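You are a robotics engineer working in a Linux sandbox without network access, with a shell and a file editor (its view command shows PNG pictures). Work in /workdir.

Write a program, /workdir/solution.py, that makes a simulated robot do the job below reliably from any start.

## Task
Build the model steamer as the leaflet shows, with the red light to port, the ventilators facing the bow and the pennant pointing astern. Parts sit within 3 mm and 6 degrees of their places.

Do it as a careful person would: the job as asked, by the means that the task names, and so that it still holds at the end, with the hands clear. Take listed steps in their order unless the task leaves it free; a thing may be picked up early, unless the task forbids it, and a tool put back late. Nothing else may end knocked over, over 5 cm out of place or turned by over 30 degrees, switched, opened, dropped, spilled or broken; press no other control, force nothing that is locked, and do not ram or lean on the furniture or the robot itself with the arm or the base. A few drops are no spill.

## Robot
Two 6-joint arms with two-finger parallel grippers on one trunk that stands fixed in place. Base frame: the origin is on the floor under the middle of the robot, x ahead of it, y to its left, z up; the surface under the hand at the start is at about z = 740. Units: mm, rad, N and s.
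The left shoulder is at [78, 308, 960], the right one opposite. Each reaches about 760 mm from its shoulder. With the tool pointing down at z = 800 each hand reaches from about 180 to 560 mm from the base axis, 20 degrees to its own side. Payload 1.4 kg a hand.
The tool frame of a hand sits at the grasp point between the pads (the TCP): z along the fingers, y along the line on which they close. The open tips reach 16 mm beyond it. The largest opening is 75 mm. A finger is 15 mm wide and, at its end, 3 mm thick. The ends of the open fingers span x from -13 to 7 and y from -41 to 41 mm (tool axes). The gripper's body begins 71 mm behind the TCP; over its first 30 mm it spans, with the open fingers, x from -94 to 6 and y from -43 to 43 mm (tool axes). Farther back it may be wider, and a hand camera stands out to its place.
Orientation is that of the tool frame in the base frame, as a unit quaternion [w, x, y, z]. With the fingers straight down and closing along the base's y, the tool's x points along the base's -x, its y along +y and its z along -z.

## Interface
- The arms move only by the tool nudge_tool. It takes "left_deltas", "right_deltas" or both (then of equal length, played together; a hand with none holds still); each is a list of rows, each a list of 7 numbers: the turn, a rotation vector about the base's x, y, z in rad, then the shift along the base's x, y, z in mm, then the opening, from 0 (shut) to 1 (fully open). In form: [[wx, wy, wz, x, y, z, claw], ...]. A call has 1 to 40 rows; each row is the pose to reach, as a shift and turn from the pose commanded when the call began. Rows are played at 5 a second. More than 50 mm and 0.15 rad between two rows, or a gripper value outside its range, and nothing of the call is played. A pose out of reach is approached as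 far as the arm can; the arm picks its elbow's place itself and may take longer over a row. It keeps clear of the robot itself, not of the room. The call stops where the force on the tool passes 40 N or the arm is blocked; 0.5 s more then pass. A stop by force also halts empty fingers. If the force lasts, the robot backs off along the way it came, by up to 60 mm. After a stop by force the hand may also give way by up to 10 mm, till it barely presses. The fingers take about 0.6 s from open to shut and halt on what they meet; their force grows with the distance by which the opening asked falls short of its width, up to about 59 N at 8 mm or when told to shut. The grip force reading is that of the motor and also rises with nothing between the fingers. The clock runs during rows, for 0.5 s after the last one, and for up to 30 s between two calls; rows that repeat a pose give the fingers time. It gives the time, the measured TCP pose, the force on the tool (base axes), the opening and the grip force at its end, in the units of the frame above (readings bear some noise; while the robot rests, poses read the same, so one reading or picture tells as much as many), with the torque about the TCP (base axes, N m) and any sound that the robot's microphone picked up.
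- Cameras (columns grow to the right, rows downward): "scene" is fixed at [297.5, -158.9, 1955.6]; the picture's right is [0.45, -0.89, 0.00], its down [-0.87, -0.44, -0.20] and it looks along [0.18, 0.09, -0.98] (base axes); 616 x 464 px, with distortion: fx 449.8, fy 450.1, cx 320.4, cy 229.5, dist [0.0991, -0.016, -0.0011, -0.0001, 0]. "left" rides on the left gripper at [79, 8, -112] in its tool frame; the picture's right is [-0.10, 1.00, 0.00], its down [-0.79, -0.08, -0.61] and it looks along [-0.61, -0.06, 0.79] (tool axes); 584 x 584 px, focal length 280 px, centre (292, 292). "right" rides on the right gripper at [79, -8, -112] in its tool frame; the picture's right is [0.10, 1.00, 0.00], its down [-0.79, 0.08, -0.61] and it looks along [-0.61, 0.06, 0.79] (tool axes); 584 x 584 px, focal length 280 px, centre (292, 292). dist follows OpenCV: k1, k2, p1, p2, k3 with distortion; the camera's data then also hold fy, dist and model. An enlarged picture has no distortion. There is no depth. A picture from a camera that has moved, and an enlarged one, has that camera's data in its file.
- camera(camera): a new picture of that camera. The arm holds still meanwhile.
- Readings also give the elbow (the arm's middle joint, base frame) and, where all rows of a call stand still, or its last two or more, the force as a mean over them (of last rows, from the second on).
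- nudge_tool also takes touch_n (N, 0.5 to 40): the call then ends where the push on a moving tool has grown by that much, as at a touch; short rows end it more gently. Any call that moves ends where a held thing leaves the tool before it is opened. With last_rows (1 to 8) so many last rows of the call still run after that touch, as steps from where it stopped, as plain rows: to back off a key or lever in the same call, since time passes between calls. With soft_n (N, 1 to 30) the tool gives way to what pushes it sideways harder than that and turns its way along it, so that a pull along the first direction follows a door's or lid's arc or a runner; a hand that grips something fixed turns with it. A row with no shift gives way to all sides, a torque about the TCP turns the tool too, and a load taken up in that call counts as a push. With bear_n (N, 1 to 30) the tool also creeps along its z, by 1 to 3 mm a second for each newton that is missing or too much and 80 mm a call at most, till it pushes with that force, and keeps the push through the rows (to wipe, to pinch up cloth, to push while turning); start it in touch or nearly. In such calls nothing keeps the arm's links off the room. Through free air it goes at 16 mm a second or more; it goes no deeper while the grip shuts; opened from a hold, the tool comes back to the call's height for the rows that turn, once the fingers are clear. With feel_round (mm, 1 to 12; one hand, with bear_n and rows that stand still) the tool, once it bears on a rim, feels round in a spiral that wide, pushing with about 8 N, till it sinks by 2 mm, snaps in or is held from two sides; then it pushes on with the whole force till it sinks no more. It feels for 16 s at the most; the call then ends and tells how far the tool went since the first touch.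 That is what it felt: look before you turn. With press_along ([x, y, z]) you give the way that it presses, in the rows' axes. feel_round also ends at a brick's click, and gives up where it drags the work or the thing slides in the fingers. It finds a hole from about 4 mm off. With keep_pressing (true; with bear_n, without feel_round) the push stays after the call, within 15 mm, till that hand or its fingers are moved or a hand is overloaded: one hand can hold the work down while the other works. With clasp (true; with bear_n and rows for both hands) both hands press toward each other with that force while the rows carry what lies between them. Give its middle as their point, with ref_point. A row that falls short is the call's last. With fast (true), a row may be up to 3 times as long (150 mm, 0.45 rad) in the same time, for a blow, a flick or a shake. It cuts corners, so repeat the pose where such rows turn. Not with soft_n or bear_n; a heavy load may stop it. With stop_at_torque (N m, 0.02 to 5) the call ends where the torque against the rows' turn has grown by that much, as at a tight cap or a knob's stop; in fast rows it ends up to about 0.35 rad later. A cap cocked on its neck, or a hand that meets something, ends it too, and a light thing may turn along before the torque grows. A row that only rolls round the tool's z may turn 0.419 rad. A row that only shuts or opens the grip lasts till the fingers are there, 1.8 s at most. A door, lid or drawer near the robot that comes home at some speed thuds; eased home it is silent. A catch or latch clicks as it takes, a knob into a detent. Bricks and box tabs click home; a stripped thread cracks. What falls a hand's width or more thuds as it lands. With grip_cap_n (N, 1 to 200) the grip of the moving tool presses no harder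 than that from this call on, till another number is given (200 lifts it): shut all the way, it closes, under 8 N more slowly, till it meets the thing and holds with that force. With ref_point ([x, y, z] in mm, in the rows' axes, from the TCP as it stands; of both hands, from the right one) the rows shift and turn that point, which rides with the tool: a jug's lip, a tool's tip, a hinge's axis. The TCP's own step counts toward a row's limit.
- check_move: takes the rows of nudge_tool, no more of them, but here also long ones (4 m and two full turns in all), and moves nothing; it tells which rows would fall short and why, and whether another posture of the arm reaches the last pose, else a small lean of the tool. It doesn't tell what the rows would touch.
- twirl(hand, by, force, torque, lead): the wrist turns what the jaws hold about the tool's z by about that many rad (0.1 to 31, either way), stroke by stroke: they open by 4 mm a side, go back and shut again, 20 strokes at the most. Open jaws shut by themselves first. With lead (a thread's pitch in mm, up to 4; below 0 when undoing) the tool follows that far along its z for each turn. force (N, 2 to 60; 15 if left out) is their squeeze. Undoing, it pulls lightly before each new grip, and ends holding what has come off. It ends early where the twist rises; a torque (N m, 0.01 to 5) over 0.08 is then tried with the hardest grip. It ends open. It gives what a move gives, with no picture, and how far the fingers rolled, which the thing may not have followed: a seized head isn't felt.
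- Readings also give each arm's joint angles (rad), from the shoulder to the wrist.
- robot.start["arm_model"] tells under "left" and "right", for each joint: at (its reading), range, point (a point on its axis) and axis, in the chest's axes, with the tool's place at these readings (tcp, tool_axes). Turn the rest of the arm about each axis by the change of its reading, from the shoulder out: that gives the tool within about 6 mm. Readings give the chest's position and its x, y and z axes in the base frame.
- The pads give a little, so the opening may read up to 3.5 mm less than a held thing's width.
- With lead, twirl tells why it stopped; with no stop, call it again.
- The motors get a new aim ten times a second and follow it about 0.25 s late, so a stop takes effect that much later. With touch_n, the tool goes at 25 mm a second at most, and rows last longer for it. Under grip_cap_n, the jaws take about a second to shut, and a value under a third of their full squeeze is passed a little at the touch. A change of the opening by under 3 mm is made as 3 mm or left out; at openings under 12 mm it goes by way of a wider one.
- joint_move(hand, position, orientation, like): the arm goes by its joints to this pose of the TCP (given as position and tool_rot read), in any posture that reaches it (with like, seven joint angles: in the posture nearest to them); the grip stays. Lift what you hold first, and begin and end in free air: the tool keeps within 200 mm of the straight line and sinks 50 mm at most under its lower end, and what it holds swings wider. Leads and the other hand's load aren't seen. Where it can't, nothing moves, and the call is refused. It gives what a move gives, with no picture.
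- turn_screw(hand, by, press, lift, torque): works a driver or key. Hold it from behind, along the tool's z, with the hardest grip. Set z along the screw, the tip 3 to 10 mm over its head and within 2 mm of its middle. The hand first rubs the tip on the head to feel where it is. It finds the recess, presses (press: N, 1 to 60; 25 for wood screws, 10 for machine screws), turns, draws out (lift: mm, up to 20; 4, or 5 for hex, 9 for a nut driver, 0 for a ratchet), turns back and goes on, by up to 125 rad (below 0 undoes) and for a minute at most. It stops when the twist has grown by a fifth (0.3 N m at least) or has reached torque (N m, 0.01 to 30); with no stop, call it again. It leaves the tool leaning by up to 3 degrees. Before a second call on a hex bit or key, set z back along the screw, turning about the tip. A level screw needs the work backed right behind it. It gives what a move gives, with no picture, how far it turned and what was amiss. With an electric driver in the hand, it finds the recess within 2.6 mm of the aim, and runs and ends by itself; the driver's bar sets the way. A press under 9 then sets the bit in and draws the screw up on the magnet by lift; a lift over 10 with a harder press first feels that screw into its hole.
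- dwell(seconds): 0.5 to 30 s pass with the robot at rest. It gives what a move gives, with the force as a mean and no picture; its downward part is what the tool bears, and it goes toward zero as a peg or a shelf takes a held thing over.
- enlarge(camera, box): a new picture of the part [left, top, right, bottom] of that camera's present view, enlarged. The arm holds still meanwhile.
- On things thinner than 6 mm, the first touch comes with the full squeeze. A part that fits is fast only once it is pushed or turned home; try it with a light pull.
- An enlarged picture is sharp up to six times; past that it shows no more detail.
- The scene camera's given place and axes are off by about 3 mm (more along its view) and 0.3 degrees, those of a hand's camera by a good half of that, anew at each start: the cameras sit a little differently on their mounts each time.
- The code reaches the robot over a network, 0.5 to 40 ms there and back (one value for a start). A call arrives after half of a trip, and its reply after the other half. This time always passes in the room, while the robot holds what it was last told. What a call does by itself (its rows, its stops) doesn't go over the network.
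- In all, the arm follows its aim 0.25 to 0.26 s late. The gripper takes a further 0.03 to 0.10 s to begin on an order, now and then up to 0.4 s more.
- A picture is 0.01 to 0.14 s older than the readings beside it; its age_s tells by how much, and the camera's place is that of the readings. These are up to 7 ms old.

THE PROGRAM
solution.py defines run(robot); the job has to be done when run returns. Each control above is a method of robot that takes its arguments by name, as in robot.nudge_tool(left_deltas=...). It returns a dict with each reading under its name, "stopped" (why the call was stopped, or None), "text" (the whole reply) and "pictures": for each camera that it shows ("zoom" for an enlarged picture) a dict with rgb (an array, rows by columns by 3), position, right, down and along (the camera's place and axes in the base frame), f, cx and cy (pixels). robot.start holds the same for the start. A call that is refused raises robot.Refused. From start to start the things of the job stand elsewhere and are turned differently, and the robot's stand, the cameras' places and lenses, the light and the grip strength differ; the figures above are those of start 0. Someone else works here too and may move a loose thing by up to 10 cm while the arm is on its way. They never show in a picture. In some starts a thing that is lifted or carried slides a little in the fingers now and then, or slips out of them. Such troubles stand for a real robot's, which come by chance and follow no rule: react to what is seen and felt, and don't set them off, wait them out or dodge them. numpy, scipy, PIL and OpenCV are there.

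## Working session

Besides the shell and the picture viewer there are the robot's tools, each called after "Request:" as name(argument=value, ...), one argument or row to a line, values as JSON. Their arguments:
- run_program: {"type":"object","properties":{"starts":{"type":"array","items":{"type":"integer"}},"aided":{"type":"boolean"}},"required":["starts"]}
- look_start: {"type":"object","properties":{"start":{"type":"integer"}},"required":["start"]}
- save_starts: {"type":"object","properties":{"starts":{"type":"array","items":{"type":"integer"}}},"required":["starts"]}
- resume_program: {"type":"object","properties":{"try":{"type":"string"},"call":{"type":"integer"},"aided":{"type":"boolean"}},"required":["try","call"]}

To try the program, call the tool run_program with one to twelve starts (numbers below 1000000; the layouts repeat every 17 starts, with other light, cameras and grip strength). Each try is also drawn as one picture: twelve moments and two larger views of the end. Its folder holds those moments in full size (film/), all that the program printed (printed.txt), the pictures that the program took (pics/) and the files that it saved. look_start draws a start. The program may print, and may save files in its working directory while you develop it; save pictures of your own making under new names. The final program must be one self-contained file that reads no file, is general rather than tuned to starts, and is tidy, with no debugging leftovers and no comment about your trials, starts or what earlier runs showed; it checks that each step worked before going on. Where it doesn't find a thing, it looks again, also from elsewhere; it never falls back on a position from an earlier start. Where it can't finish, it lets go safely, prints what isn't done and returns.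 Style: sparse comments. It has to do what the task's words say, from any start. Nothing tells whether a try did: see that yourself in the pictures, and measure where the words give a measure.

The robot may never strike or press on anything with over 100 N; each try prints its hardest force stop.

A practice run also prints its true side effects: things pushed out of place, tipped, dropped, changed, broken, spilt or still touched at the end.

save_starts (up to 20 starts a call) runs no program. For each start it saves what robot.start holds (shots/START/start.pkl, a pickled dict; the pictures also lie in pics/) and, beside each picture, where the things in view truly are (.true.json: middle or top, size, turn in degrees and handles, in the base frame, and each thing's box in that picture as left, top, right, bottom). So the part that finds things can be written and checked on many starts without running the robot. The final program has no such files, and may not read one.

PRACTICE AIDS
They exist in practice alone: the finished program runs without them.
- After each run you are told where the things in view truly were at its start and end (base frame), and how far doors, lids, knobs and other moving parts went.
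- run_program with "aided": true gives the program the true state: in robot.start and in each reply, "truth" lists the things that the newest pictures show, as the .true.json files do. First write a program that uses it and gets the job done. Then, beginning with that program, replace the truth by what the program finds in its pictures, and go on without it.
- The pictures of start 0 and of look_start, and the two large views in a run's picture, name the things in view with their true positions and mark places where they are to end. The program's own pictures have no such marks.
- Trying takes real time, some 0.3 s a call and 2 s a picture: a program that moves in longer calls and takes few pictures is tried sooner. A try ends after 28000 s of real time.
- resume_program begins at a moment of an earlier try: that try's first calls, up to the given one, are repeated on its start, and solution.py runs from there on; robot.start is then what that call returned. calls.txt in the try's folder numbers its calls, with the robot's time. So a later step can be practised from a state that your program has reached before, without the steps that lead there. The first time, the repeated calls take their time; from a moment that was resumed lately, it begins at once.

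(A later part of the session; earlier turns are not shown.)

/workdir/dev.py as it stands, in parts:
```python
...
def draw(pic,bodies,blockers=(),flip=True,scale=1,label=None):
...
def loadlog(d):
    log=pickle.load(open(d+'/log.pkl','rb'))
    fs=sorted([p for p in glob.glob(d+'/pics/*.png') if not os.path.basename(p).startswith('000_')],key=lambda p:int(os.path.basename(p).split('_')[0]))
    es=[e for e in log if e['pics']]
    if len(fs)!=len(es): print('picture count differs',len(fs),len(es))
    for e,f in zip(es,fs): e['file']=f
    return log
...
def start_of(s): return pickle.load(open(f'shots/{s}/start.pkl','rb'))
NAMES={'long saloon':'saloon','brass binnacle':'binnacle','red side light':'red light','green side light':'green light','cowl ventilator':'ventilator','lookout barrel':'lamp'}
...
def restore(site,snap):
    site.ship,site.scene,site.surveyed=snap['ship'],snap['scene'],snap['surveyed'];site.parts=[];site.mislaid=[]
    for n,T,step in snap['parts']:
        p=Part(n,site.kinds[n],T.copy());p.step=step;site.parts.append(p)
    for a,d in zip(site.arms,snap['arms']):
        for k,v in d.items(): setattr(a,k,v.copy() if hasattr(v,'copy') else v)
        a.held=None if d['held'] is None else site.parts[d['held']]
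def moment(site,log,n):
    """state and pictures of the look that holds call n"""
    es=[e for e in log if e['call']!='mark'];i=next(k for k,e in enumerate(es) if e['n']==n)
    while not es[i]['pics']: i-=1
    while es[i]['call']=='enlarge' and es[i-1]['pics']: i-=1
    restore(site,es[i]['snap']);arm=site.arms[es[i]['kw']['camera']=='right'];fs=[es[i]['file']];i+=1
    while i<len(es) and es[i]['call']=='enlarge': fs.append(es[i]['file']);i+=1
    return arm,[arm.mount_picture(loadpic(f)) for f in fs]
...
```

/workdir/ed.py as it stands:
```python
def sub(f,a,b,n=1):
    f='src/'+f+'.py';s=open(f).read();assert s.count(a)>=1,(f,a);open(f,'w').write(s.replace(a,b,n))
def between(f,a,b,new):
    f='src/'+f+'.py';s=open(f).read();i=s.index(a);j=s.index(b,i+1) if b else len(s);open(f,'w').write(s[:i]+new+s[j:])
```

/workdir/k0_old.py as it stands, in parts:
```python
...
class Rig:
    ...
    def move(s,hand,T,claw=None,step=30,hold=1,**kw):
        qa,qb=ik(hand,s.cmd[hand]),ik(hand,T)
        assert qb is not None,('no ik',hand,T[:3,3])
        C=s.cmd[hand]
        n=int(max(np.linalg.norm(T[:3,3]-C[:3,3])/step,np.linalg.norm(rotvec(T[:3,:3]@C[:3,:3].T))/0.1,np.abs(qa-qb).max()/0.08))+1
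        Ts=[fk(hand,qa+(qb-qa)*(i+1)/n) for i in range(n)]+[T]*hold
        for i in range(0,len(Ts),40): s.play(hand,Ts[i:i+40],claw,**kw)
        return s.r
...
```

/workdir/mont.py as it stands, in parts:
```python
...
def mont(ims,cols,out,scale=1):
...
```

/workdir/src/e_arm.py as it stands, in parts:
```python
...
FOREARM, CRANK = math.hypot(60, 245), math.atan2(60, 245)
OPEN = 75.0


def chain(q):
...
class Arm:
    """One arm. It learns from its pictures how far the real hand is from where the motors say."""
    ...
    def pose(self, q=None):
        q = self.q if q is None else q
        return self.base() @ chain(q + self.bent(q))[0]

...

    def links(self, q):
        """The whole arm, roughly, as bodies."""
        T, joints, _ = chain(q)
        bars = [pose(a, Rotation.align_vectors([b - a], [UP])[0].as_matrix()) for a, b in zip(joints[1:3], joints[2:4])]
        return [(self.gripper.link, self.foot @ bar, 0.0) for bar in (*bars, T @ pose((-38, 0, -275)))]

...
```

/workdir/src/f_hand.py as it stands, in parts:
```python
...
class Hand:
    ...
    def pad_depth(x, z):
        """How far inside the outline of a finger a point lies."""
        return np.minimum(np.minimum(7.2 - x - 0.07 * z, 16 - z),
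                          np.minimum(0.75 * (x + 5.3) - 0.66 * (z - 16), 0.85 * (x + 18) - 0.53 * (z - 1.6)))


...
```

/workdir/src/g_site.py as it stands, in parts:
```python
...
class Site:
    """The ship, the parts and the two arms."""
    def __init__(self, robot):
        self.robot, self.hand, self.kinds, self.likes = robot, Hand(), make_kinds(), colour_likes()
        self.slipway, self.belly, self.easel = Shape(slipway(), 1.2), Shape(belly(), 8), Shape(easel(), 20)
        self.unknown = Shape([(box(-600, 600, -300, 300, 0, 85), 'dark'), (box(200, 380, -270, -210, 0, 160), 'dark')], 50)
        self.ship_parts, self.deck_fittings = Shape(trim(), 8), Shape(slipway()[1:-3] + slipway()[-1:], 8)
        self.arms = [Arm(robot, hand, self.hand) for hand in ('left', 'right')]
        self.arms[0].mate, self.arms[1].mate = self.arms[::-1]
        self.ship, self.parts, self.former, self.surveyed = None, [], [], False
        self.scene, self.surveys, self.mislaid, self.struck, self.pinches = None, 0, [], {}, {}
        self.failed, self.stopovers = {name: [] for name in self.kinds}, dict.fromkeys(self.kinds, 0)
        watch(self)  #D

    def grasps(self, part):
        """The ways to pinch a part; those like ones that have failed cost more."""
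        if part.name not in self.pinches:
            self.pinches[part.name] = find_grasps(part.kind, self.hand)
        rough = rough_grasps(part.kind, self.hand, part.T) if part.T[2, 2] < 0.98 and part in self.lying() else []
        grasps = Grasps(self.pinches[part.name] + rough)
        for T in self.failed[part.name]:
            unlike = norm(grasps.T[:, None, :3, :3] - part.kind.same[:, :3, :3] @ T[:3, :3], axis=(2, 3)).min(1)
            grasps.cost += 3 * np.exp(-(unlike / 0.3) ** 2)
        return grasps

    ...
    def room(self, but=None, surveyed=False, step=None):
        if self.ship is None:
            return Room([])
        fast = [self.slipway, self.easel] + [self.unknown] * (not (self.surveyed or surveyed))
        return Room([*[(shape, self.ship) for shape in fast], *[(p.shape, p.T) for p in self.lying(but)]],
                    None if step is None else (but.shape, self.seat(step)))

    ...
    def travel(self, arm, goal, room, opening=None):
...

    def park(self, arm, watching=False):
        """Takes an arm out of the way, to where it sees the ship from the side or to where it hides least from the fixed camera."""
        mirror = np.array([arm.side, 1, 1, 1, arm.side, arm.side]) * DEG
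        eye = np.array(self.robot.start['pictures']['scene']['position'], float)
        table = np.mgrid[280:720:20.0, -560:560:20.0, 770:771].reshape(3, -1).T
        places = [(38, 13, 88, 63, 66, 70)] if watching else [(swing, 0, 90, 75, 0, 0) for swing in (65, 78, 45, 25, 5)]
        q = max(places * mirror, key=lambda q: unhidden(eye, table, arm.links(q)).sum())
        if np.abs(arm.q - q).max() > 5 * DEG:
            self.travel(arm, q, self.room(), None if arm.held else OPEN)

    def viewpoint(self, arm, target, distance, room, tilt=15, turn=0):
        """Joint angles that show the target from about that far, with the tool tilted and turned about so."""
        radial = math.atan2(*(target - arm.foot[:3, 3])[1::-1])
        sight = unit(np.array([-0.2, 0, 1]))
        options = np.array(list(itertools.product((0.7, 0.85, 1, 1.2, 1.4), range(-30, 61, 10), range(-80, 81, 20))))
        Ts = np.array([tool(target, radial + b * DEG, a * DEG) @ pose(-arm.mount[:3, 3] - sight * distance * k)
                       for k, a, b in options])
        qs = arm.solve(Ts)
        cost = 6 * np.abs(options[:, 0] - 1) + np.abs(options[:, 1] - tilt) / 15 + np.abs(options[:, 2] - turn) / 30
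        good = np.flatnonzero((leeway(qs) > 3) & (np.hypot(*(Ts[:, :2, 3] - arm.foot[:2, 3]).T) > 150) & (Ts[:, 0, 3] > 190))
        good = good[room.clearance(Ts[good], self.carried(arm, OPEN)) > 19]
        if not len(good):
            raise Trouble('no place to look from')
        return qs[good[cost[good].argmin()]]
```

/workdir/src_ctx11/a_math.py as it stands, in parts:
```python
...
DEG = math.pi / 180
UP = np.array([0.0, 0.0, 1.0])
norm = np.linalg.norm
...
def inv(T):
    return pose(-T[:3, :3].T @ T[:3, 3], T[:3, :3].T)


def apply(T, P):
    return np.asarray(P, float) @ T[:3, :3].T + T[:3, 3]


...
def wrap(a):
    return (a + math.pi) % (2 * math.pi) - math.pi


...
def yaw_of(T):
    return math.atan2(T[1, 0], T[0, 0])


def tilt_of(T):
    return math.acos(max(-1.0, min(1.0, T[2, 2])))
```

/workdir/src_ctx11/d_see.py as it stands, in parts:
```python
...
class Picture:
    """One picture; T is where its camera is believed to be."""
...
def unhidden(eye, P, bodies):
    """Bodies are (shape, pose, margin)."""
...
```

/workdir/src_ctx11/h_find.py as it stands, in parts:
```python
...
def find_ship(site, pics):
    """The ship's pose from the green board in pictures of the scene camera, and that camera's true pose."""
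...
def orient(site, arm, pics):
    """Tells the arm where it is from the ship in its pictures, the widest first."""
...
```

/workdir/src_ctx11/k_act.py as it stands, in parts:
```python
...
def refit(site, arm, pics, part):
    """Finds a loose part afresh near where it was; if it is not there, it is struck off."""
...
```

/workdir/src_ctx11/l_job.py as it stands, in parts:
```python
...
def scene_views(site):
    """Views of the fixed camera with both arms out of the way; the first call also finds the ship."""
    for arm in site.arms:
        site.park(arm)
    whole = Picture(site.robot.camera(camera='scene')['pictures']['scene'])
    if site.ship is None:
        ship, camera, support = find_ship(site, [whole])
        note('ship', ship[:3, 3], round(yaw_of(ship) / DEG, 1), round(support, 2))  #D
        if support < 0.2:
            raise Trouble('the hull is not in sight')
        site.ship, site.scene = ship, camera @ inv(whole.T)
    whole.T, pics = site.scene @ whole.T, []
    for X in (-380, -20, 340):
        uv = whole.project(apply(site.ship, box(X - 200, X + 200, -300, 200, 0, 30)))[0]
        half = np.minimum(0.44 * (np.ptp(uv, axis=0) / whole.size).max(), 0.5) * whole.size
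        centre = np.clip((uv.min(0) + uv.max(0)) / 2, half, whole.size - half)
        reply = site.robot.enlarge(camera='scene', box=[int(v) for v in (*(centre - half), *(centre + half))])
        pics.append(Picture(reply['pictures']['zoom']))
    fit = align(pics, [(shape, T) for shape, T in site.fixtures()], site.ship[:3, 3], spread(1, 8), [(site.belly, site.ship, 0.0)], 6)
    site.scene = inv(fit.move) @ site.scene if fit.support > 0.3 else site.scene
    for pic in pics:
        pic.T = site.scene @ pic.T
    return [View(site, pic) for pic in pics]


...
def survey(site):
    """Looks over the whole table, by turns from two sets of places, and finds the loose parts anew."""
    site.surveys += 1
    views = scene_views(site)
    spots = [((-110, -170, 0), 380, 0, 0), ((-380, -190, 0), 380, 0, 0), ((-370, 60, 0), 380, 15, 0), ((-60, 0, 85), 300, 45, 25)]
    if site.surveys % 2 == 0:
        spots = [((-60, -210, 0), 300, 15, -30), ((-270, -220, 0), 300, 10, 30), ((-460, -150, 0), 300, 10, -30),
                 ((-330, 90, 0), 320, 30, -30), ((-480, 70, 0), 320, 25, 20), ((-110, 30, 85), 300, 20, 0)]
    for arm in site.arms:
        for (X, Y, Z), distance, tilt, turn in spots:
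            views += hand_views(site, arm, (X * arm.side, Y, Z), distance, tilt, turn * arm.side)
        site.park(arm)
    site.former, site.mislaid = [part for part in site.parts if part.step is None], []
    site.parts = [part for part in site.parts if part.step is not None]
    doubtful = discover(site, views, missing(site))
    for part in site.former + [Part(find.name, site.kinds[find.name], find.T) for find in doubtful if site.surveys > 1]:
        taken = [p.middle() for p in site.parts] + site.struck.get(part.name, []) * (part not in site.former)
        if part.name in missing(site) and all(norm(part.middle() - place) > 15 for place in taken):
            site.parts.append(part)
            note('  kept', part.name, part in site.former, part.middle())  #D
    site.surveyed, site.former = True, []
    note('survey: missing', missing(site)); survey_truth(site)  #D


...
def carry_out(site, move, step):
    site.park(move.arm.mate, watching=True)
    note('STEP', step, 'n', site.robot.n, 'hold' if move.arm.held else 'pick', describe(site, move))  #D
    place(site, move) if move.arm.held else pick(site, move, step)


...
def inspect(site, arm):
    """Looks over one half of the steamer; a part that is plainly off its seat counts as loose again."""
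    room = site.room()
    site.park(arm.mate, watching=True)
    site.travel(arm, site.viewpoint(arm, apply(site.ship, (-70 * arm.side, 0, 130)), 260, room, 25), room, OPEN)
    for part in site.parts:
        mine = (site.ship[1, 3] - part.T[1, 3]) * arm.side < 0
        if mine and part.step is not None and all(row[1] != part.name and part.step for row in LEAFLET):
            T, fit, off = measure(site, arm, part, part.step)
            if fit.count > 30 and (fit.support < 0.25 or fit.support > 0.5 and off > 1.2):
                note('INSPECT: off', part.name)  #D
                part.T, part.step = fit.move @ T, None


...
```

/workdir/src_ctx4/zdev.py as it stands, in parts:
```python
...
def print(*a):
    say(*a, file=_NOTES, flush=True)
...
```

```bash
cd /workdir && export OMP_NUM_THREADS=1 OPENBLAS_NUM_THREADS=1 && python3 - <<'E'
from ed import *
sub('g_site',"""        self.scene, self.surveys, self.mislaid,""","""        self.overviews = [self.overview(robot.start['pictures']['scene'])]
        self.scene, self.surveys, self.mislaid,""")
sub('g_site',"""    def grasps(self, part):""","""    def overview(self, data):
        \"\"\"A picture of the fixed camera that knows where the arms hide the table.\"\"\"
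        pic = Picture(data)
        pic.hand = [(shape, inv(pic.T) @ T, margin) for arm in self.arms for shape, T, margin in arm.links(arm.q)]
        return pic

    def grasps(self, part):""")
sub('l_job',"""    whole = Picture(site.robot.camera(camera='scene')['pictures']['scene'])
    if site.ship is None:
        ship, camera, support = find_ship(site, [whole])
""","""    whole = site.overview(site.robot.camera(camera='scene')['pictures']['scene'])
    if site.ship is None:
        site.overviews.append(whole)
        ship, camera, support = find_ship(site, site.overviews)
""")
sub('l_job',"pics.append(Picture(reply['pictures']['zoom']))","pics.append(site.overview(reply['pictures']['zoom']))")
E
cat > t82.py <<'E'
import dev
from dev import *
ORI={}
for o,ls in (((580,-80),(0,3,6,7,13)),((580,-30),(1,2,14)),((580,20),(4,5,9,10,11,15)),((630,20),(8,12)),((530,-130),(16,))):
    for l in ls: ORI[l]=o
site=None;out=[]
for s in [*range(17),*range(1000,1060)]:
    st=start_of(s);rb=NS(start=st)
    if site is None: site=Site(rb)
    site.arms=[Arm(rb,h,site.hand) for h in ('left','right')]
    pic=site.overview(st['pictures']['scene'])
    ship,cam,sup=find_ship(site,[pic])
    d=ship[:2,3]-ORI[s%17];y=wrap(yaw_of(ship)+math.pi/2)/DEG
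    eye=pic.T[:3,3];table=np.mgrid[280:720:20.0, -560:560:20.0, 770:771].reshape(3, -1).T
    best=[max((unhidden(eye,table,a.links(np.array((sw,0,90,75,0,0))*DEG*(a.side,1,1,1,1,1))).mean(),-k,sw) for k,sw in enumerate((65, 78, 45, 25, 5))) for a in site.arms]
    out.append(f"{s}:{sup:.2f}"+(f" d{d.round()} y{y:.1f}" if norm(d)>8 or abs(y)>1 else '')+''.join(f" {'LR'[k]}{b[2]}:{b[0]:.2f}" for k,b in enumerate(best) if b[0]<.97))
print(' | '.join(out))
E
time python3 t82.py
```

```text
0:0.72 | 1:0.71 d[-10.   4.] y0.2 | 2:0.70 | 3:0.73 | 4:0.66 L5:0.92 | 5:0.70 L5:0.72 | 6:0.72 | 7:0.69 | 8:0.69 | 9:0.65 | 10:0.66 | 11:0.71 R78:0.82 | 12:0.72 | 13:0.68 | 14:0.62 L78:0.94 | 15:0.70 | 16:0.79 | 1000:0.69 d[6. 7.] y-0.1 | 1001:0.68 | 1002:0.70 | 1003:0.72 | 1004:0.70 | 1005:0.66 d[-4.  8.] y0.1 R5:0.72 | 1006:0.67 R78:0.81 | 1007:0.67 R78:0.90 | 1008:0.71 | 1009:0.72 | 1010:0.66 R78:0.79 | 1011:0.69 d[-9.  5.] y0.0 | 1012:0.71 | 1013:0.68 | 1014:0.71 | 1015:0.66 L5:0.87 | 1016:0.71 | 1017:0.70 | 1018:0.67 | 1019:0.72 | 1020:0.68 | 1021:0.72 | 1022:0.71 | 1023:0.71 | 1024:0.67 R78:0.86 | 1025:0.69 | 1026:0.75 | 1027:0.70 d[11.  6.] y-0.2 | 1028:0.65 | 1029:0.73 | 1030:0.67 | 1031:0.73 | 1032:0.74 d[-8.  3.] y-0.0 | 1033:0.68 d[ 3. 13.] y-0.2 | 1034:0.68 | 1035:0.73 | 1036:0.71 d[-11.  -3.] y0.1 | 1037:0.74 | 1038:0.69 | 1039:0.65 L45:0.95 | 1040:0.72 d[  2. -10.] y0.1 | 1041:0.71 | 1042:0.69 | 1043:0.70 d[ 3. 10.] y0.3 | 1044:0.77 | 1045:0.76 | 1046:0.67 | 1047:0.74 d[3. 9.] y-0.2 | 1048:0.65 R45:0.89 | 1049:0.68 | 1050:0.56 L5:0.73 | 1051:0.69 | 1052:0.71 | 1053:0.72 | 1054:0.74 | 1055:0.76 | 1056:0.73 d[12.  2.] y-0.1 | 1057:0.63 R78:0.74 | 1058:0.63 d[ 2. 14.] y0.0 | 1059:0.69
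real	0m33.509s
user	0m37.177s
sys	0m1.744s
```

```bash
cd /workdir && python3 - <<'E'
from ed import *
between('g_site',"    def park(self","    def viewpoint(","""    def park(self, arm, angles=ASIDE):
        if np.abs(arm.q - arm.posture(angles)).max() > 5 * DEG:
            self.travel(arm, arm.posture(angles), self.room(), None if arm.held else OPEN)

""")
sub('e_arm',"OPEN = 75.0\n","OPEN = 75.0\nASIDE, WATCHING = (65, 0, 90, 75, 0, 0), (38, 13, 88, 63, 66, 70)\n")
sub('e_arm',"""    def links(self, q):""","""    def posture(self, degrees):
        \"\"\"Joint angles given for the left arm.\"\"\"
        return np.multiply(degrees, (self.side, 1, 1, 1, self.side, self.side)) * DEG

    def links(self, q):""")
sub('l_job',"""    for arm in site.arms:
        site.park(arm)
    whole""","""    eye, table = site.overviews[0].T[:3, 3], np.mgrid[280:720:20.0, -560:560:20.0, 770:771].reshape(3, -1).T
    for arm in site.arms:
        options = [(swing, *ASIDE[1:]) for swing in (65, 78, 45, 25, 5)]
        site.park(arm, max(options, key=lambda angles: unhidden(eye, table, arm.links(arm.posture(angles))).sum()))
    whole""")
sub('l_job',"with both arms out of the way;","with the arms where they hide least;")
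sub('l_job',"""    for arm in site.arms:
        for (X, Y, Z), distance, tilt, turn in spots:""","""    for arm in site.arms:
        site.park(arm.mate)
        for (X, Y, Z), distance, tilt, turn in spots:""")
sub('l_job',"""turn * arm.side)
        site.park(arm)
""","""turn * arm.side)
""")
sub('l_job',"site.park(move.arm.mate, watching=True)","site.park(move.arm.mate, WATCHING)")
sub('l_job',"site.park(arm.mate, watching=True)","site.park(arm.mate, WATCHING)")
E
for r in runs/019_start{37,38,41,42} runs/018_*; do echo $r; grep -n -A40 "STEP 17" $r/notes.txt | awk '/STEP 18/{exit}1' | cut -d- -f2- | cut -c1-140 | grep -E "STEP.*pick|TROUBLE|seated|changed" | head -14; done
```

```text
runs/019_start37
119:STEP 17 n 791 pick flagstaff l w6 t60>60 ln0 e70/110 fr12/4 c11
  changed [-11.9   18.03  -6.18   9.18   5.32  -2.33]
121:STEP 17 n 794 pick flagstaff l w6 t59>66 ln0 e70/94 fr20/4 c13
  seated flagstaff sup 0.58 n 276 v2 [-1.4 -0.6 -4.2  0.2 -0.3  0.1]
127:STEP 17 n 824 pick flagstaff l w6 t50>48 ln0 e58/62 fr20/20 c8
  seated flagstaff sup 0.59 n 290 v2 [ -1.2   0.1 -15.6  -0.2   0.7   0.1]
  changed [  0.31   0.55 -11.37   1.18   0.69   0.08]
131:STEP 17 n 829 pick flagstaff l w6 t60>60 ln0 e114/110 fr7/4 c13
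  seated flagstaff sup 0.75 n 242 v2 [ -1.4   0.1 -15.7  -0.5   0.   -0.3]
  seated flagstaff sup 0.86 n 274 v2 [-1.1  0.2 -7.7 -0.2 -0.  -0.3]
139:STEP 17 n 862 pick flagstaff l w6 t49>48 ln0 e48/62 fr20/20 c13
  seated flagstaff sup 0.74 n 296 v2 [-1.1  0.3 -8.1  0.   0.6 -0. ]
  seated flagstaff sup 0.52 n 318 v2 [-1.7  0.4  9.8 -0.2  0.4  0.1]
147:STEP 17 n 905 pick flagstaff l w6 t50>48 ln0 e74/62 fr20/20 c6
runs/019_start38
103:STEP 17 n 642 pick flagstaff l w6 t48>48 ln0 e85/56 fr20/20 c8
TROUBLE 645 the flagstaff is not where it was
107:STEP 17 n 652 pick flagstaff l w6 t59>48 ln0 e95/56 fr20/20 c12
  seated flagstaff sup 0.79 n 299 v2 [-1.   0.1  1.2 -0.1  0.2  0. ]
runs/019_start41
118:STEP 17 n 695 pick flagstaff l w6 t60>60 ln0 e62/110 fr7/4 c13
  changed [-1.43 16.36 29.94  1.58  0.21 -1.  ]
120:STEP 17 n 698 pick flagstaff l w6 t58>60 ln0 e67/109 fr5/4 c14
  seated flagstaff sup 0.86 n 217 v2 [ -0.3   0.1 -26.9  -0.    0.2  -0.1]
128:STEP 17 n 732 pick flagstaff l w6 t60>60 ln0 e112/109 fr4/4 c15
  seated flagstaff sup 0.77 n 217 v2 [  0.   -0.1 -26.9   0.2   0.5  -0.2]
  seated flagstaff sup 0.85 n 268 v2 [-0.7 -0.   0.7 -0.2  0.1 -0.1]
runs/019_start42
118:STEP 17 n 757 pick flagstaff l w6 t60>60 ln0 e67/104 fr12/4 c11
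TROUBLE 760 the flagstaff is not where it was
122:STEP 17 n 766 pick flagstaff l w6 t62>60 ln0 e79/104 fr8/4 c15
TROUBLE 769 the flagstaff is not where it was
126:STEP 17 n 775 pick flagstaff l w6 t62>66 ln0 e44/95 fr20/4 c19
  changed [-3.33  6.03 13.02 -4.27 -2.46  0.4 ]
128:STEP 17 n 778 pick flagstaff l w6 t66>72 ln0 e57/109 fr9/4 c16
  changed [-12.69 -17.4  -70.37  10.6    9.6   -3.82]
136:STEP 17 n 820 pick flagstaff l w6 t78>78 ln0 e88/103 fr8/12 c14
  seated flagstaff sup 0.71 n 234 v2 [ 0.4  0.4  2.3  0.1  0.1 -0.1]
runs/018_start17
TROUBLE 711 the flagstaff cannot be made out in the fingers
TROUBLE 716 the flagstaff cannot be made out in the fingers
TROUBLE 721 the flagstaff cannot be made out in the fingers
167:STEP 17 n 732 pick flagstaff l w6 t49>48 ln0 e72/65 fr20/20 c5
TROUBLE 735 the flagstaff is not where it was
  changed [ -47.74 -137.33  -92.94   24.01    5.15  -23.91]
  changed [ 63.09 164.23  37.93   2.74   6.02 -32.24]
177:STEP 17 n 754 pick flagstaff r w6 t21>72 ln0 e87/76 fr20/12 c5
  changed [ -68.88 -128.45   78.65   -1.3    -6.59  -34.41]
  seated lifeboat sup 0.77 n 241 v2 [0.4 0.4 0.5 0.1 0.2 0.2]
  seated lifeboat sup 0.69 n 480 v2 [ 0.2  0.3  0.8 -0.3  0.   0.3]
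  seated hatch cover sup 0.77 n 410 v2 [-0.1  1.  -0.2  0.2  0.3  0.2]
  seated stern cabin sup 0.75 n 405 v2 [ 0.   0.6  1.   0.3  0.1 -0.2]
  seated mainmast sup 0.72 n 377 v2 [ 0.1 -0.2 -0.5  0.4 -0.1 -0.1]
runs/018_start18
109:STEP 17 n 642 pick flagstaff l w6 t48>48 ln0 e66/59 fr20/20 c6
  changed [  9.69   3.23   5.11   2.43 -11.74  -0.62]
  changed [-11.1  -16.97  -3.74   2.69  20.25  -0.35]
113:STEP 17 n 650 pick flagstaff l w6 t55>48 ln0 e85/59 fr20/20 c7
  changed [ -0.51  17.2   18.11   8.64 -17.99  21.93]
115:STEP 17 n 653 pick flagstaff l w6 t47>48 ln0 e61/59 fr20/20 c6
TROUBLE 656 the flagstaff is not where it was
119:STEP 17 n 662 pick flagstaff l w6 t60>48 ln0 e91/58 fr20/20 c10
  changed [ 13.42  16.11  19.29  40.53 -78.64 -23.88]
121:STEP 17 n 666 pick flagstaff r w6 t60>60 ln0 e135/52 fr15/3 c16
TROUBLE 669 the flagstaff is not where it was
125:STEP 17 n 675 pick flagstaff l w6 t56>48 ln0 e85/58 fr20/20 c10
TROUBLE 678 the flagstaff is not where it was
129:STEP 17 n 684 pick flagstaff l w6 t59>48 ln0 e88/58 fr20/20 c13
runs/018_start21
runs/018_start25
runs/018_start27
132:STEP 17 n 688 pick flagstaff l w6 t48>48 ln0 e85/53 fr20/20 c8
TROUBLE 691 the flagstaff is not where it was
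136:STEP 17 n 697 pick flagstaff l w6 t57>48 ln0 e102/53 fr20/20 c12
  changed [   3.24   81.19 -111.72   66.05 -109.36  -71.26]
138:STEP 17 n 701 pick flagstaff r w6 t34>90 ln0 e95/53 fr12/20 c11
TROUBLE 704 the flagstaff is not where it was
142:STEP 17 n 710 pick flagstaff l w6 t55>48 ln0 e98/53 fr20/20 c12
TROUBLE 713 the flagstaff is not where it was
146:STEP 17 n 719 pick flagstaff l w6 t58>48 ln0 e103/53 fr20/20 c15
TROUBLE 722 the flagstaff is not where it was
  seated lifeboat sup 0.81 n 248 v2 [ 0.3  0.3  0.1  0.1 -0.   0.2]
  seated lifeboat sup 0.70 n 510 v2 [ 0.2  0.6  0.1 -0.1  0.3  0.3]
  seated hatch cover sup 0.80 n 432 v2 [ 0.2  0.8 -0.  -0.3  0.  -0. ]
  seated stern cabin sup 0.74 n 445 v2 [ 0.1  0.5  0.7  0.3 -0.2 -0.2]
runs/018_start33
119:STEP 17 n 688 pick flagstaff l w6 t66>66 ln0 e55/72 fr20/20 c10
124:STEP 17 n 719 pick flagstaff l w6 t36>36 ln0 e78/62 fr20/20 c3
TROUBLE 722 the flagstaff is not where it was
  seated lifeboat sup 0.81 n 242 v2 [ 0.5  0.2  0.7  0.1 -0.1  0.2]
  seated lifeboat sup 0.72 n 469 v2 [ 0.4  0.4 -0.2  0.1  0.4  0.1]
  seated hatch cover sup 0.72 n 395 v2 [-0.3  1.   0.4  0.1  0.4  0.1]
  seated stern cabin sup 0.83 n 318 v2 [-0.1  0.3  0.  -0.1  0.2 -0.2]
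  seated mainmast sup 0.71 n 355 v2 [-0.1 -0.1 -1.1  0.1 -0.  -0.1]
  seated funnel sup 0.88 n 522 v2 [ 0.1 -0.1 -0.2 -0.2  0.   0.3]
  seated ventilator sup 0.81 n 294 v2 [ 0.1 -0.3 -1.9  0.3 -0.   0.2]
  seated ventilator sup 0.76 n 338 v2 [ 0.1  0.2 -1.   0.1  0.   0.4]
  seated red light sup 0.84 n 229 v2 [-0.1  0.2 -1.5  0.1 -0.4  0.1]
  seated green light sup 0.92 n 357 v2 [-0.   0.1  0.1 -0.4 -0.2  0.2]
  seated binnacle sup 0.72 n 239 v2 [-0.2  0.2 -1.1  0.   0.   0.3]
```

```bash
cd /workdir && for r in runs/019_start{37,38,41,42,46}; do echo $r; grep -E "STEP.*(pick|hold) flagstaff" $r/notes.txt | grep -E "\->" | cut -c1-150 | head -6; done; cat t34.py; cat t56.py; cat t80.py
```

```text
runs/019_start37
STEP 17 n 757 pick flagstaff r w6 t4>6 ln0 e121/126 fr20/20 c17 ->[ 230. -240.    0.]t0
STEP 17 n 767 hold flagstaff r w5 t4>4 ln-0 e125/125 fr20/20 c0 ->[ 230. -240.    0.]t0
runs/019_start38
STEP 17 n 611 pick flagstaff r w6 t1>0 ln0 e132/125 fr20/18 c13 ->[ 230. -240.    0.]t0
STEP 17 n 620 hold flagstaff r w6 t0>0 ln0 e126/126 fr16/16 c0 ->[ 230. -240.    0.]t0
runs/019_start41
STEP 17 n 668 pick flagstaff r w6 t23>24 ln0 e96/143 fr20/20 c19 ->[ 230. -240.    0.]t0
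STEP 17 n 677 hold flagstaff r w6 t24>24 ln-0 e143/143 fr20/20 c0 ->[ 230. -240.    0.]t0
runs/019_start42
STEP 17 n 727 pick flagstaff r w6 t1>0 ln0 e122/122 fr20/18 c16 ->[ 280. -240.    0.]t0
STEP 17 n 736 hold flagstaff r w6 t0>0 ln0 e122/122 fr18/18 c0 ->[ 280. -240.    0.]t0
STEP 17 n 782 pick flagstaff l w6 t50>54 ln0 e64/93 fr20/20 c27 ->[-208.    0.   63.]t0
STEP 17 n 797 hold flagstaff l w6 t52>52 ln-0 e90/90 fr20/20 c2 ->[-208.    0.   63.]t0
STEP 17 n 803 hold flagstaff l w6 t48>48 ln-0 e85/85 fr20/20 c1 ->[-208.    0.   63.]t0
runs/019_start46
STEP 17 n 816 pick flagstaff r w6 t1>0 ln0 e125/125 fr20/18 c18 ->[ 280. -240.    0.]t0
STEP 17 n 825 hold flagstaff r w6 t1>1 ln0 e125/125 fr17/17 c0 ->[ 280. -240.    0.]t0
STEP 17 n 1105 hold flagstaff l w6 t67>0 ln-0 e105/76 fr0/19 c25 ->[ -61. -248.    3.]t61
from dev import *
site=Site(NS(start=start_of(0)))
TR=pickle.load(open('truth.pkl','rb'))
def setup(s):
    V=pickle.load(open(f'views/{s}.pkl','rb'));site.ship=V['true'];site.surveyed=True
    site.parts=[p for p in (true_part(site,t) for t in TR[s]) if p]
    for p in site.parts:
        if p.tilt>60:
            R=rz(yaw_of(p.T))@[r for r in p.kind.rests if abs(r[2,2])<.5][0][:3,:3]
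            p.T=laid(p.kind,R[None],p.centre[:2],site.room(but=p) if 0 else Room([(site.slipway,site.ship)]))[0]
    have=[p.name for p in site.parts]
    for n,h in RACK_HOLES.items():
        if n not in have: site.parts.append(Part(n,site.kinds[n],site.ship@pose(h)))
        for p in site.parts:
            if p.name==n: p.T=site.ship@pose(h)
    if 'lamp' not in have: site.parts.append(Part('lamp',site.kinds['lamp'],site.ship@pose((-390,80,-10))))
def describe(m):
    G=m.grasp;a=m.arm
    T0=m.start.T@G;T1=m.goal.T@G
    return f"{a.hand[0]} w{m.width:.0f} t{180-tilt_of(T0)/DEG:.0f}>{180-tilt_of(T1)/DEG:.0f} ln{math.asin(T1[2,1])/DEG:.0f} e{a.solve(T0)[2]/DEG:.0f}/{a.solve(T1)[2]/DEG:.0f} fr{m.start.free:.0f}/{m.goal.free:.0f} c{m.cost:.0f}"+('' if m.goal.station.step is not None else f' ->{apply(inv(site.ship),m.goal.T[:3,3]).round()}t{tilt_of(m.goal.T)/DEG:.0f}')
def route(name,step):
    out=[];worst=0;site.stopovers[name]=0
    for n in range(5):
        ms=[m for m in (plan(site,p,step) for p in site.parts if p.name==name and p.step is None) if m]
        if not ms: out.append('NO PLAN');worst=99;break
        m=min(ms,key=lambda m:m.cost);out.append(describe(m));m.part.T=m.goal.station.after.T;worst=max(worst,m.cost);site.stopovers[name]+=1
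        if m.goal.station.step is not None: m.part.step=step;break
    if not ms:
        p=[p for p in site.parts if p.name==name and p.step is None]
        if p: p[0].T=site.seat(step);p[0].step=step
    return worst,out
if __name__=='__main__':
  for s in map(int,sys.argv[2:]):
    setup(s);print('START',s);t0=time.time();n=0
    for step,row in enumerate(LEAFLET):
        t=time.time();worst,out=route(row[0],step);n+=len(out)
        if worst>float(sys.argv[1]): print(f' {row[0]:12s} {time.time()-t:3.0f}s',' | '.join(out),flush=True)
    print('  moves',n,'%.0fs'%(time.time()-t0))
"t56 RUN SCALE N...: belief drawn on the pictures of the looks that hold these calls (w: wide only, z: zoom only)"
from dev import *
d='runs/'+sys.argv[1];log=loadlog(d);site=Site(NS(start=start_of(int(d.split('start')[1])%17)));ims=[]
es=[e for e in log if e['call']!='mark']
for a in sys.argv[3:]:
    n=int(a.rstrip('wzp'));arm,pics=moment(site,log,n)
    bodies=[(site.slipway,site.ship)]+[(p.shape,arm.pose()@arm.grip if p is arm.held else p.T) for p in site.parts if p is not arm.mate.held]
    for p in pics[:1] if 'w' in a else pics[-1:] if 'z' in a else pics:
        ims.append(draw(p,[] if 'p' in a else bodies,[(site.belly,site.ship,0)],label=a))
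mont(ims,3 if len(ims)!=4 else 2,'v/m.png',float(sys.argv[2]))
"raw pictures: t80 SIZE COLS RUN:N,N,.. ..."
from dev import *
ims=[]
for a in sys.argv[3:]:
    run,ns=a.split(':');log={e['n']:e for e in loadlog('runs/'+run) if e.get('file')}
    for n in ns.split(','):
        im=cv2.imread(log[int(n)]['file']);im=im if log[int(n)]['kw']['camera']=='scene' else im[::-1,::-1]
        im=cv2.resize((255*(im/255.)**.8).astype('u1'),(int(sys.argv[1]),)*2,interpolation=cv2.INTER_AREA);cv2.putText(im,f'{run[-2:]}:{n}',(5,22),0,.7,(0,255,255),2);ims.append(im)
mont(ims,int(sys.argv[2]),'v/m.png',1.0)
```

```bash
cd /workdir && grep -n -E "ventilator|slid|changed" runs/019_start46/notes.txt | sed -n 1,200p | awk -F: '$1>40 && $1<140' | cut -c1-130 | head -50
```

```text
42:STEP 6 n 274 pick ventilator r w19 t66>66 ln0 e75/57 fr6/4 c17
43:  changed [ 0.18 -1.12 41.53  7.21  1.64 -0.32]
44:STEP 6 n 277 pick ventilator r w19 t60>60 ln0 e107/60 fr20/0 c23
45:STEP 6 n 286 hold ventilator r w18 t63>63 ln5 e62/62 fr4/4 c11
48:  seated ventilator sup 0.84 n 220 v2 [-0.2 -0.2  1.4  0.2  0.1  0.2]
49:STEP 7 n 307 pick ventilator r w18 t48>48 ln0 e67/71 fr20/12 c4
50:STEP 7 n 318 hold ventilator r w15 t48>48 ln-1 e71/71 fr12/12 c1
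51:  slid [-4.06 -0.15 -3.89  0.18 -0.16 -0.78]
52:STEP 7 n 322 hold ventilator r w15 t48>48 ln-1 e69/69 fr12/12 c1
53:   truth-belief hover ventilator [ 0.  -0.2  0.8] dyaw 11 tilt 1/0 at [ 17. -37. 156.]
56:  seated ventilator sup 0.81 n 313 v2 [-0.1 -0.2 11.1 -0.2 -0.2  0.1]
58:STEP 7 n 341 pick ventilator r w18 t48>48 ln0 e74/72 fr12/12 c4
59:  seated ventilator sup 0.82 n 322 v2 [ 0.  -0.1  9.5 -0.2 -0.1  0. ]
61:STEP 7 n 353 hold ventilator r w15 t48>48 ln0 e73/73 fr12/12 c1
62:   truth-belief hover ventilator [-0.4  0.1  1. ] dyaw 17 tilt 1/1 at [ 17. -38. 156.]
65:  seated ventilator sup 0.83 n 322 v2 [-0.  -0.1 16.8 -0.1 -0.2  0. ]
67:STEP 7 n 371 pick ventilator r w18 t48>48 ln0 e74/72 fr12/12 c4
68:  seated ventilator sup 0.82 n 324 v2 [-0.1  0.1 15.5 -0.1 -0.1 -0. ]
70:STEP 7 n 383 hold ventilator r w15 t46>46 ln1 e68/68 fr12/12 c1
71:  slid [-1.27  5.18 -1.53  1.39 -0.05 -2.64]
72:STEP 7 n 387 hold ventilator r w15 t51>51 ln1 e77/77 fr12/12 c2
73:  slid [-4.78  1.52 -3.47  0.14  0.02 -0.22]
74:STEP 7 n 391 hold ventilator r w15 t52>52 ln1 e76/76 fr12/12 c2
75:   truth-belief hover ventilator [-0.5  0.3  0.6] dyaw 8 tilt 2/1 at [ 16. -37. 158.]
78:  seated ventilator sup 0.89 n 317 v2 [-0.  -0.   8.4  0.1 -0.1  0.1]
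80:STEP 7 n 410 pick ventilator r w18 t48>48 ln0 e72/70 fr12/12 c4
81:  seated ventilator sup 0.88 n 322 v2 [ 0.1 -0.1  7.1  0.1 -0.1  0. ]
83:STEP 7 n 421 hold ventilator r w15 t49>49 ln1 e72/72 fr12/12 c2
84:   truth-belief hover ventilator [-0.8 -0.5  0.8] dyaw 14 tilt 2/1 at [ 17. -38. 158.]
87:  seated ventilator sup 0.82 n 283 v2 [-0.1  0.  13.  -0.1 -0.1  0.1]
89:STEP 7 n 439 pick ventilator r w18 t48>48 ln0 e74/72 fr12/12 c4
90:  seated ventilator sup 0.79 n 317 v2 [-0.1  0.  13.2 -0.2  0.  -0. ]
92:STEP 7 n 450 hold ventilator r w15 t47>47 ln-0 e70/70 fr12/12 c1
93:  slid [-3.72  0.89 -3.65  0.5  -0.   -1.3 ]
94:STEP 7 n 454 hold ventilator r w15 t48>48 ln-0 e69/69 fr12/12 c1
95:STEP 7 n 463 hold ventilator r w15 t46>46 ln-0 e60/60 fr12/12 c2
96:   truth-belief hover ventilator [ 0.1 -0.2  1.6] dyaw 5 tilt 1/1 at [ 17. -38. 159.]
99:  seated ventilator sup 0.82 n 307 v2 [-0.1 -0.3  4.3 -0.4 -0.1  0.2]
101:STEP 7 n 481 pick ventilator r w18 t48>48 ln0 e73/72 fr12/12 c4
102:  seated ventilator sup 0.85 n 322 v2 [ 0.1 -0.2  3.1 -0.3 -0.3  0. ]
105:  slid [ 0.07  0.29 -0.26 -2.7   0.08  4.31]
```

```bash
cd /workdir && export OMP_NUM_THREADS=1 OPENBLAS_NUM_THREADS=1 && cat > t83.py <<'E'
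"t83 RUN NAME A B: true yaw/tilt of a part against belief at each look"
from dev import *
d='runs/'+sys.argv[1];log=loadlog(d);name=sys.argv[2];A,B=map(int,sys.argv[3:5]);last=None
site=Site(NS(start=start_of(int(d.split('start')[1])%17)))
for e in log:
    if e['call']=='mark':
        if A<=e['at']<=B and e['tag']=='pick': print('   PICK',e['at'],round(e['width'],1),round(e['expected'],1))
        continue
    if not(A<=e['n']<=B) or not e.get('snap') or 'truth' not in e['r']: continue
    restore(site,e['snap'])
    arm=next((a for a in site.arms if a.held and a.held.name==name),None)
    ts=[t for t in e['r']['truth'] if NAMES.get(t['name'],t['name'])==name]
    ps=[(arm.held,arm.pose()@arm.grip)] if arm else [(p,p.T) for p in site.parts if p.name==name and p.step is None]
    for p,T in ps[:1]:
        if not ts: continue
        t=min(ts,key=lambda t:norm(t['centre']-apply(T,p.shape.centre)))
        s=f"{'held' if arm else 'free'} true {t['yaw']:.0f} tilt {t['tilt']} belief {yaw_of(T)/DEG:.0f}"+(f" grasp z {inv(arm.grip)[2,3]:.0f} close {math.atan2(*inv(arm.grip)[1::-1,1])/DEG:.0f} t {180-tilt_of(arm.pose())/DEG:.0f}" if arm else '')
        if s!=last: print(e['n'],s)
        last=s
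E
python3 t83.py 019_start46 ventilator 280 560 | head -70
```

```text
280 free true -180 tilt 0 belief -180
   PICK 283 17.2 19.2
285 held true 180 tilt 3 belief -180 grasp z 43 close -135 t 60
288 held true -90 tilt 4 belief -90 grasp z 43 close -134 t 63
290 held true -90 tilt 4 belief -91 grasp z 43 close -134 t 63
293 held true -89 tilt 4 belief -90 grasp z 43 close -134 t 63
300 held true -89 tilt 4 belief -90 grasp z 42 close -134 t 62
305 free true -51 tilt 0 belief -51
   PICK 315 14.0 17.7
317 held true -34 tilt 2 belief -51 grasp z 29 close -165 t 48
320 held true -72 tilt 1 belief -90 grasp z 29 close -165 t 48
324 held true -78 tilt 2 belief -90 grasp z 29 close -170 t 49
328 held true -81 tilt 2 belief -90 grasp z 29 close -173 t 49
334 held true -80 tilt 1 belief -90 grasp z 29 close -172 t 47
339 free true -80 tilt 0 belief -90
343 free true -80 tilt 0 belief -79
345 free true -80 tilt 0 belief -80
   PICK 350 14.1 17.7
352 held true -63 tilt 1 belief -81 grasp z 29 close -165 t 47
355 held true -72 tilt 1 belief -90 grasp z 29 close -165 t 48
359 held true -73 tilt 1 belief -90 grasp z 29 close -165 t 49
364 held true -73 tilt 1 belief -90 grasp z 29 close -165 t 48
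369 free true -73 tilt 0 belief -90
373 free true -73 tilt 0 belief -73
375 free true -73 tilt 0 belief -74
   PICK 380 14.1 17.7
382 held true -58 tilt 4 belief -74 grasp z 32 close -165 t 47
385 held true -73 tilt 5 belief -90 grasp z 32 close -165 t 46
387 held true -73 tilt 6 belief -90 grasp z 32 close -165 t 46
389 held true -75 tilt 1 belief -90 grasp z 31 close -167 t 50
393 held true -81 tilt 1 belief -90 grasp z 31 close -173 t 52
397 held true -82 tilt 1 belief -90 grasp z 31 close -173 t 52
403 held true -82 tilt 0 belief -90 grasp z 31 close -173 t 51
408 free true -82 tilt 0 belief -90
412 free true -82 tilt 0 belief -82
414 free true -82 tilt 0 belief -83
   PICK 418 14.0 17.7
420 held true -69 tilt 1 belief -83 grasp z 39 close -165 t 47
423 held true -75 tilt 2 belief -90 grasp z 39 close -165 t 49
427 held true -76 tilt 1 belief -90 grasp z 39 close -165 t 49
432 held true -76 tilt 0 belief -90 grasp z 39 close -165 t 48
437 free true -76 tilt 0 belief -90
441 free true -76 tilt 0 belief -77
443 free true -76 tilt 0 belief -76
   PICK 447 14.1 17.7
449 held true -59 tilt 2 belief -77 grasp z 31 close -165 t 48
452 held true -72 tilt 2 belief -90 grasp z 31 close -165 t 48
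456 held true -78 tilt 3 belief -90 grasp z 30 close -170 t 48
458 held true -78 tilt 3 belief -90 grasp z 30 close -170 t 49
460 held true -77 tilt 2 belief -90 grasp z 30 close -170 t 48
465 held true -85 tilt 1 belief -90 grasp z 30 close -178 t 47
469 held true -86 tilt 1 belief -90 grasp z 30 close -179 t 47
474 held true -86 tilt 1 belief -91 grasp z 31 close -178 t 46
479 free true -86 tilt 0 belief -90
483 free true -86 tilt 0 belief -86
485 free true -86 tilt 0 belief -87
   PICK 492 11.6 13.0
   PICK 541 11.6 13.0
```

```bash
cd /workdir && export OMP_NUM_THREADS=1 OPENBLAS_NUM_THREADS=1 && cat > t84.py <<'E'
"flagstaff grasps used"
from dev import *
site=Site(NS(start=start_of(0)))
for r in sys.argv[1:]:
    log=loadlog('runs/'+r);want=False
    for e in log:
        if e['call']=='mark':
            if e['tag']=='pick' and e['name']=='flagstaff': want=e
            continue
        if want and e.get('snap'):
            restore(site,e['snap']);arm=next((a for a in site.arms if a.held),None)
            if arm:
                G=inv(arm.grip);zs=np.arange(0,80,.5);P=apply(arm.grip,np.outer(zs,UP));d=site.hand.pad_depth(P[:,0],P[:,2])
                print(r,e['n'],arm.hand[0],f"w {want['width']:.1f} rod z {zs[d>0].min() if (d>0).any() else -1}..{zs[d>0].max() if (d>0).any() else -1} depth {d.max():.1f} close {math.atan2(G[1,1],G[0,1])/DEG:.0f} pitch {math.acos(-G[2,2])/DEG:.0f} camera {'below' if G[2,0]<0 else 'above'}")
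            want=False
E
python3 t84.py 019_start{37,38,41,42,46}
```

```text
019_start37 766 r w 4.4 rod z 67.5..79.5 depth 7.5 close 90 pitch 6 camera below
019_start37 803 l w 4.8 rod z 35.0..55.5 depth 4.3 close 30 pitch 66 camera below
019_start37 840 l w 4.8 rod z 25.0..47.5 depth 4.4 close -0 pitch 60 camera below
019_start37 876 l w 4.8 rod z 66.5..79.5 depth 10.5 close -75 pitch 48 camera below
019_start37 918 l w 4.8 rod z 68.0..79.5 depth 9.4 close -75 pitch 49 camera below
019_start37 951 l w 4.8 rod z 66.5..79.5 depth 10.5 close -75 pitch 48 camera below
019_start38 619 r w 4.6 rod z 25.5..79.5 depth 6.9 close -75 pitch 0 camera above
019_start38 661 l w 4.6 rod z 66.5..79.5 depth 10.6 close -75 pitch 48 camera below
019_start41 676 r w 4.8 rod z 26.5..58.0 depth 8.0 close -150 pitch 25 camera above
019_start41 707 l w 5.1 rod z 26.0..53.5 depth 5.7 close -0 pitch 60 camera below
019_start41 744 l w 5.1 rod z 25.5..49.0 depth 4.7 close -0 pitch 60 camera below
019_start42 735 r w 4.6 rod z 26.5..79.5 depth 6.7 close -75 pitch 0 camera below
019_start42 796 l w 4.8 rod z 65.5..79.5 depth 7.2 close 75 pitch 54 camera below
019_start46 824 r w 4.7 rod z 26.0..79.5 depth 7.1 close -75 pitch 0 camera above
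019_start46 859 l w 4.7 rod z 24.0..51.0 depth 5.5 close -0 pitch 60 camera below
```

```bash
cd /workdir && export OMP_NUM_THREADS=1 OPENBLAS_NUM_THREADS=1 && cat > t85.py <<'E'
"pre-pick looks at the flagstaff in a stopover: belief after the refit"
from dev import *
site=Site(NS(start=start_of(0)));ims=[]
for a in sys.argv[1:]:
    r,ns=a.split(':');log=loadlog('runs/'+r);es=[e for e in log if e['call']!='mark']
    for n in map(int,ns.split(',')):
        arm,pics=moment(site,log,n);orient(site,arm,pics)
        part=next(p for p in site.parts if p.name=='flagstaff');T0=inv(site.ship)@part.T
        try: refit(site,arm,pics,part);ok='ok'
        except Trouble: ok='LOST'
        T=inv(site.ship)@part.T
        print(r,n,ok,'before yaw %.0f'%(yaw_of(T0)/DEG),'foot',T[:3,3].round(1),'lean %.0f toward %.0f yaw %.0f'%(tilt_of(T)/DEG,math.atan2(T[1,2],T[0,2])/DEG,yaw_of(T)/DEG))
        ims.append(draw(pics[-1],[(site.slipway,site.ship),(part.shape,part.T)],label=f'{r[-2:]}:{n} {ok}'))
mont(ims,4,'v/m.png',0.62)
E
python3 t85.py 019_start37:793,796 019_start38:644,654 019_start41:697,700 019_start42:759,768,777,780 019_start46:851
```

```text
019_start37 793 ok before yaw 120 foot [ 232.1 -243.7    0.8] lean 22 toward 120 yaw 113
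019_start37 796 ok before yaw 113 foot [ 232.5 -243.5    1. ] lean 23 toward 124 yaw 111
  refit False 0.09 281
019_start38 644 LOST before yaw 180 foot [ 230. -240.    0.] lean 0 toward 0 yaw 180Traceback (most recent call last):
  File "/workdir/t85.py", line 8, in <module>
    part=next(p for p in site.parts if p.name=='flagstaff');T0=inv(site.ship)@part.T
StopIteration
```

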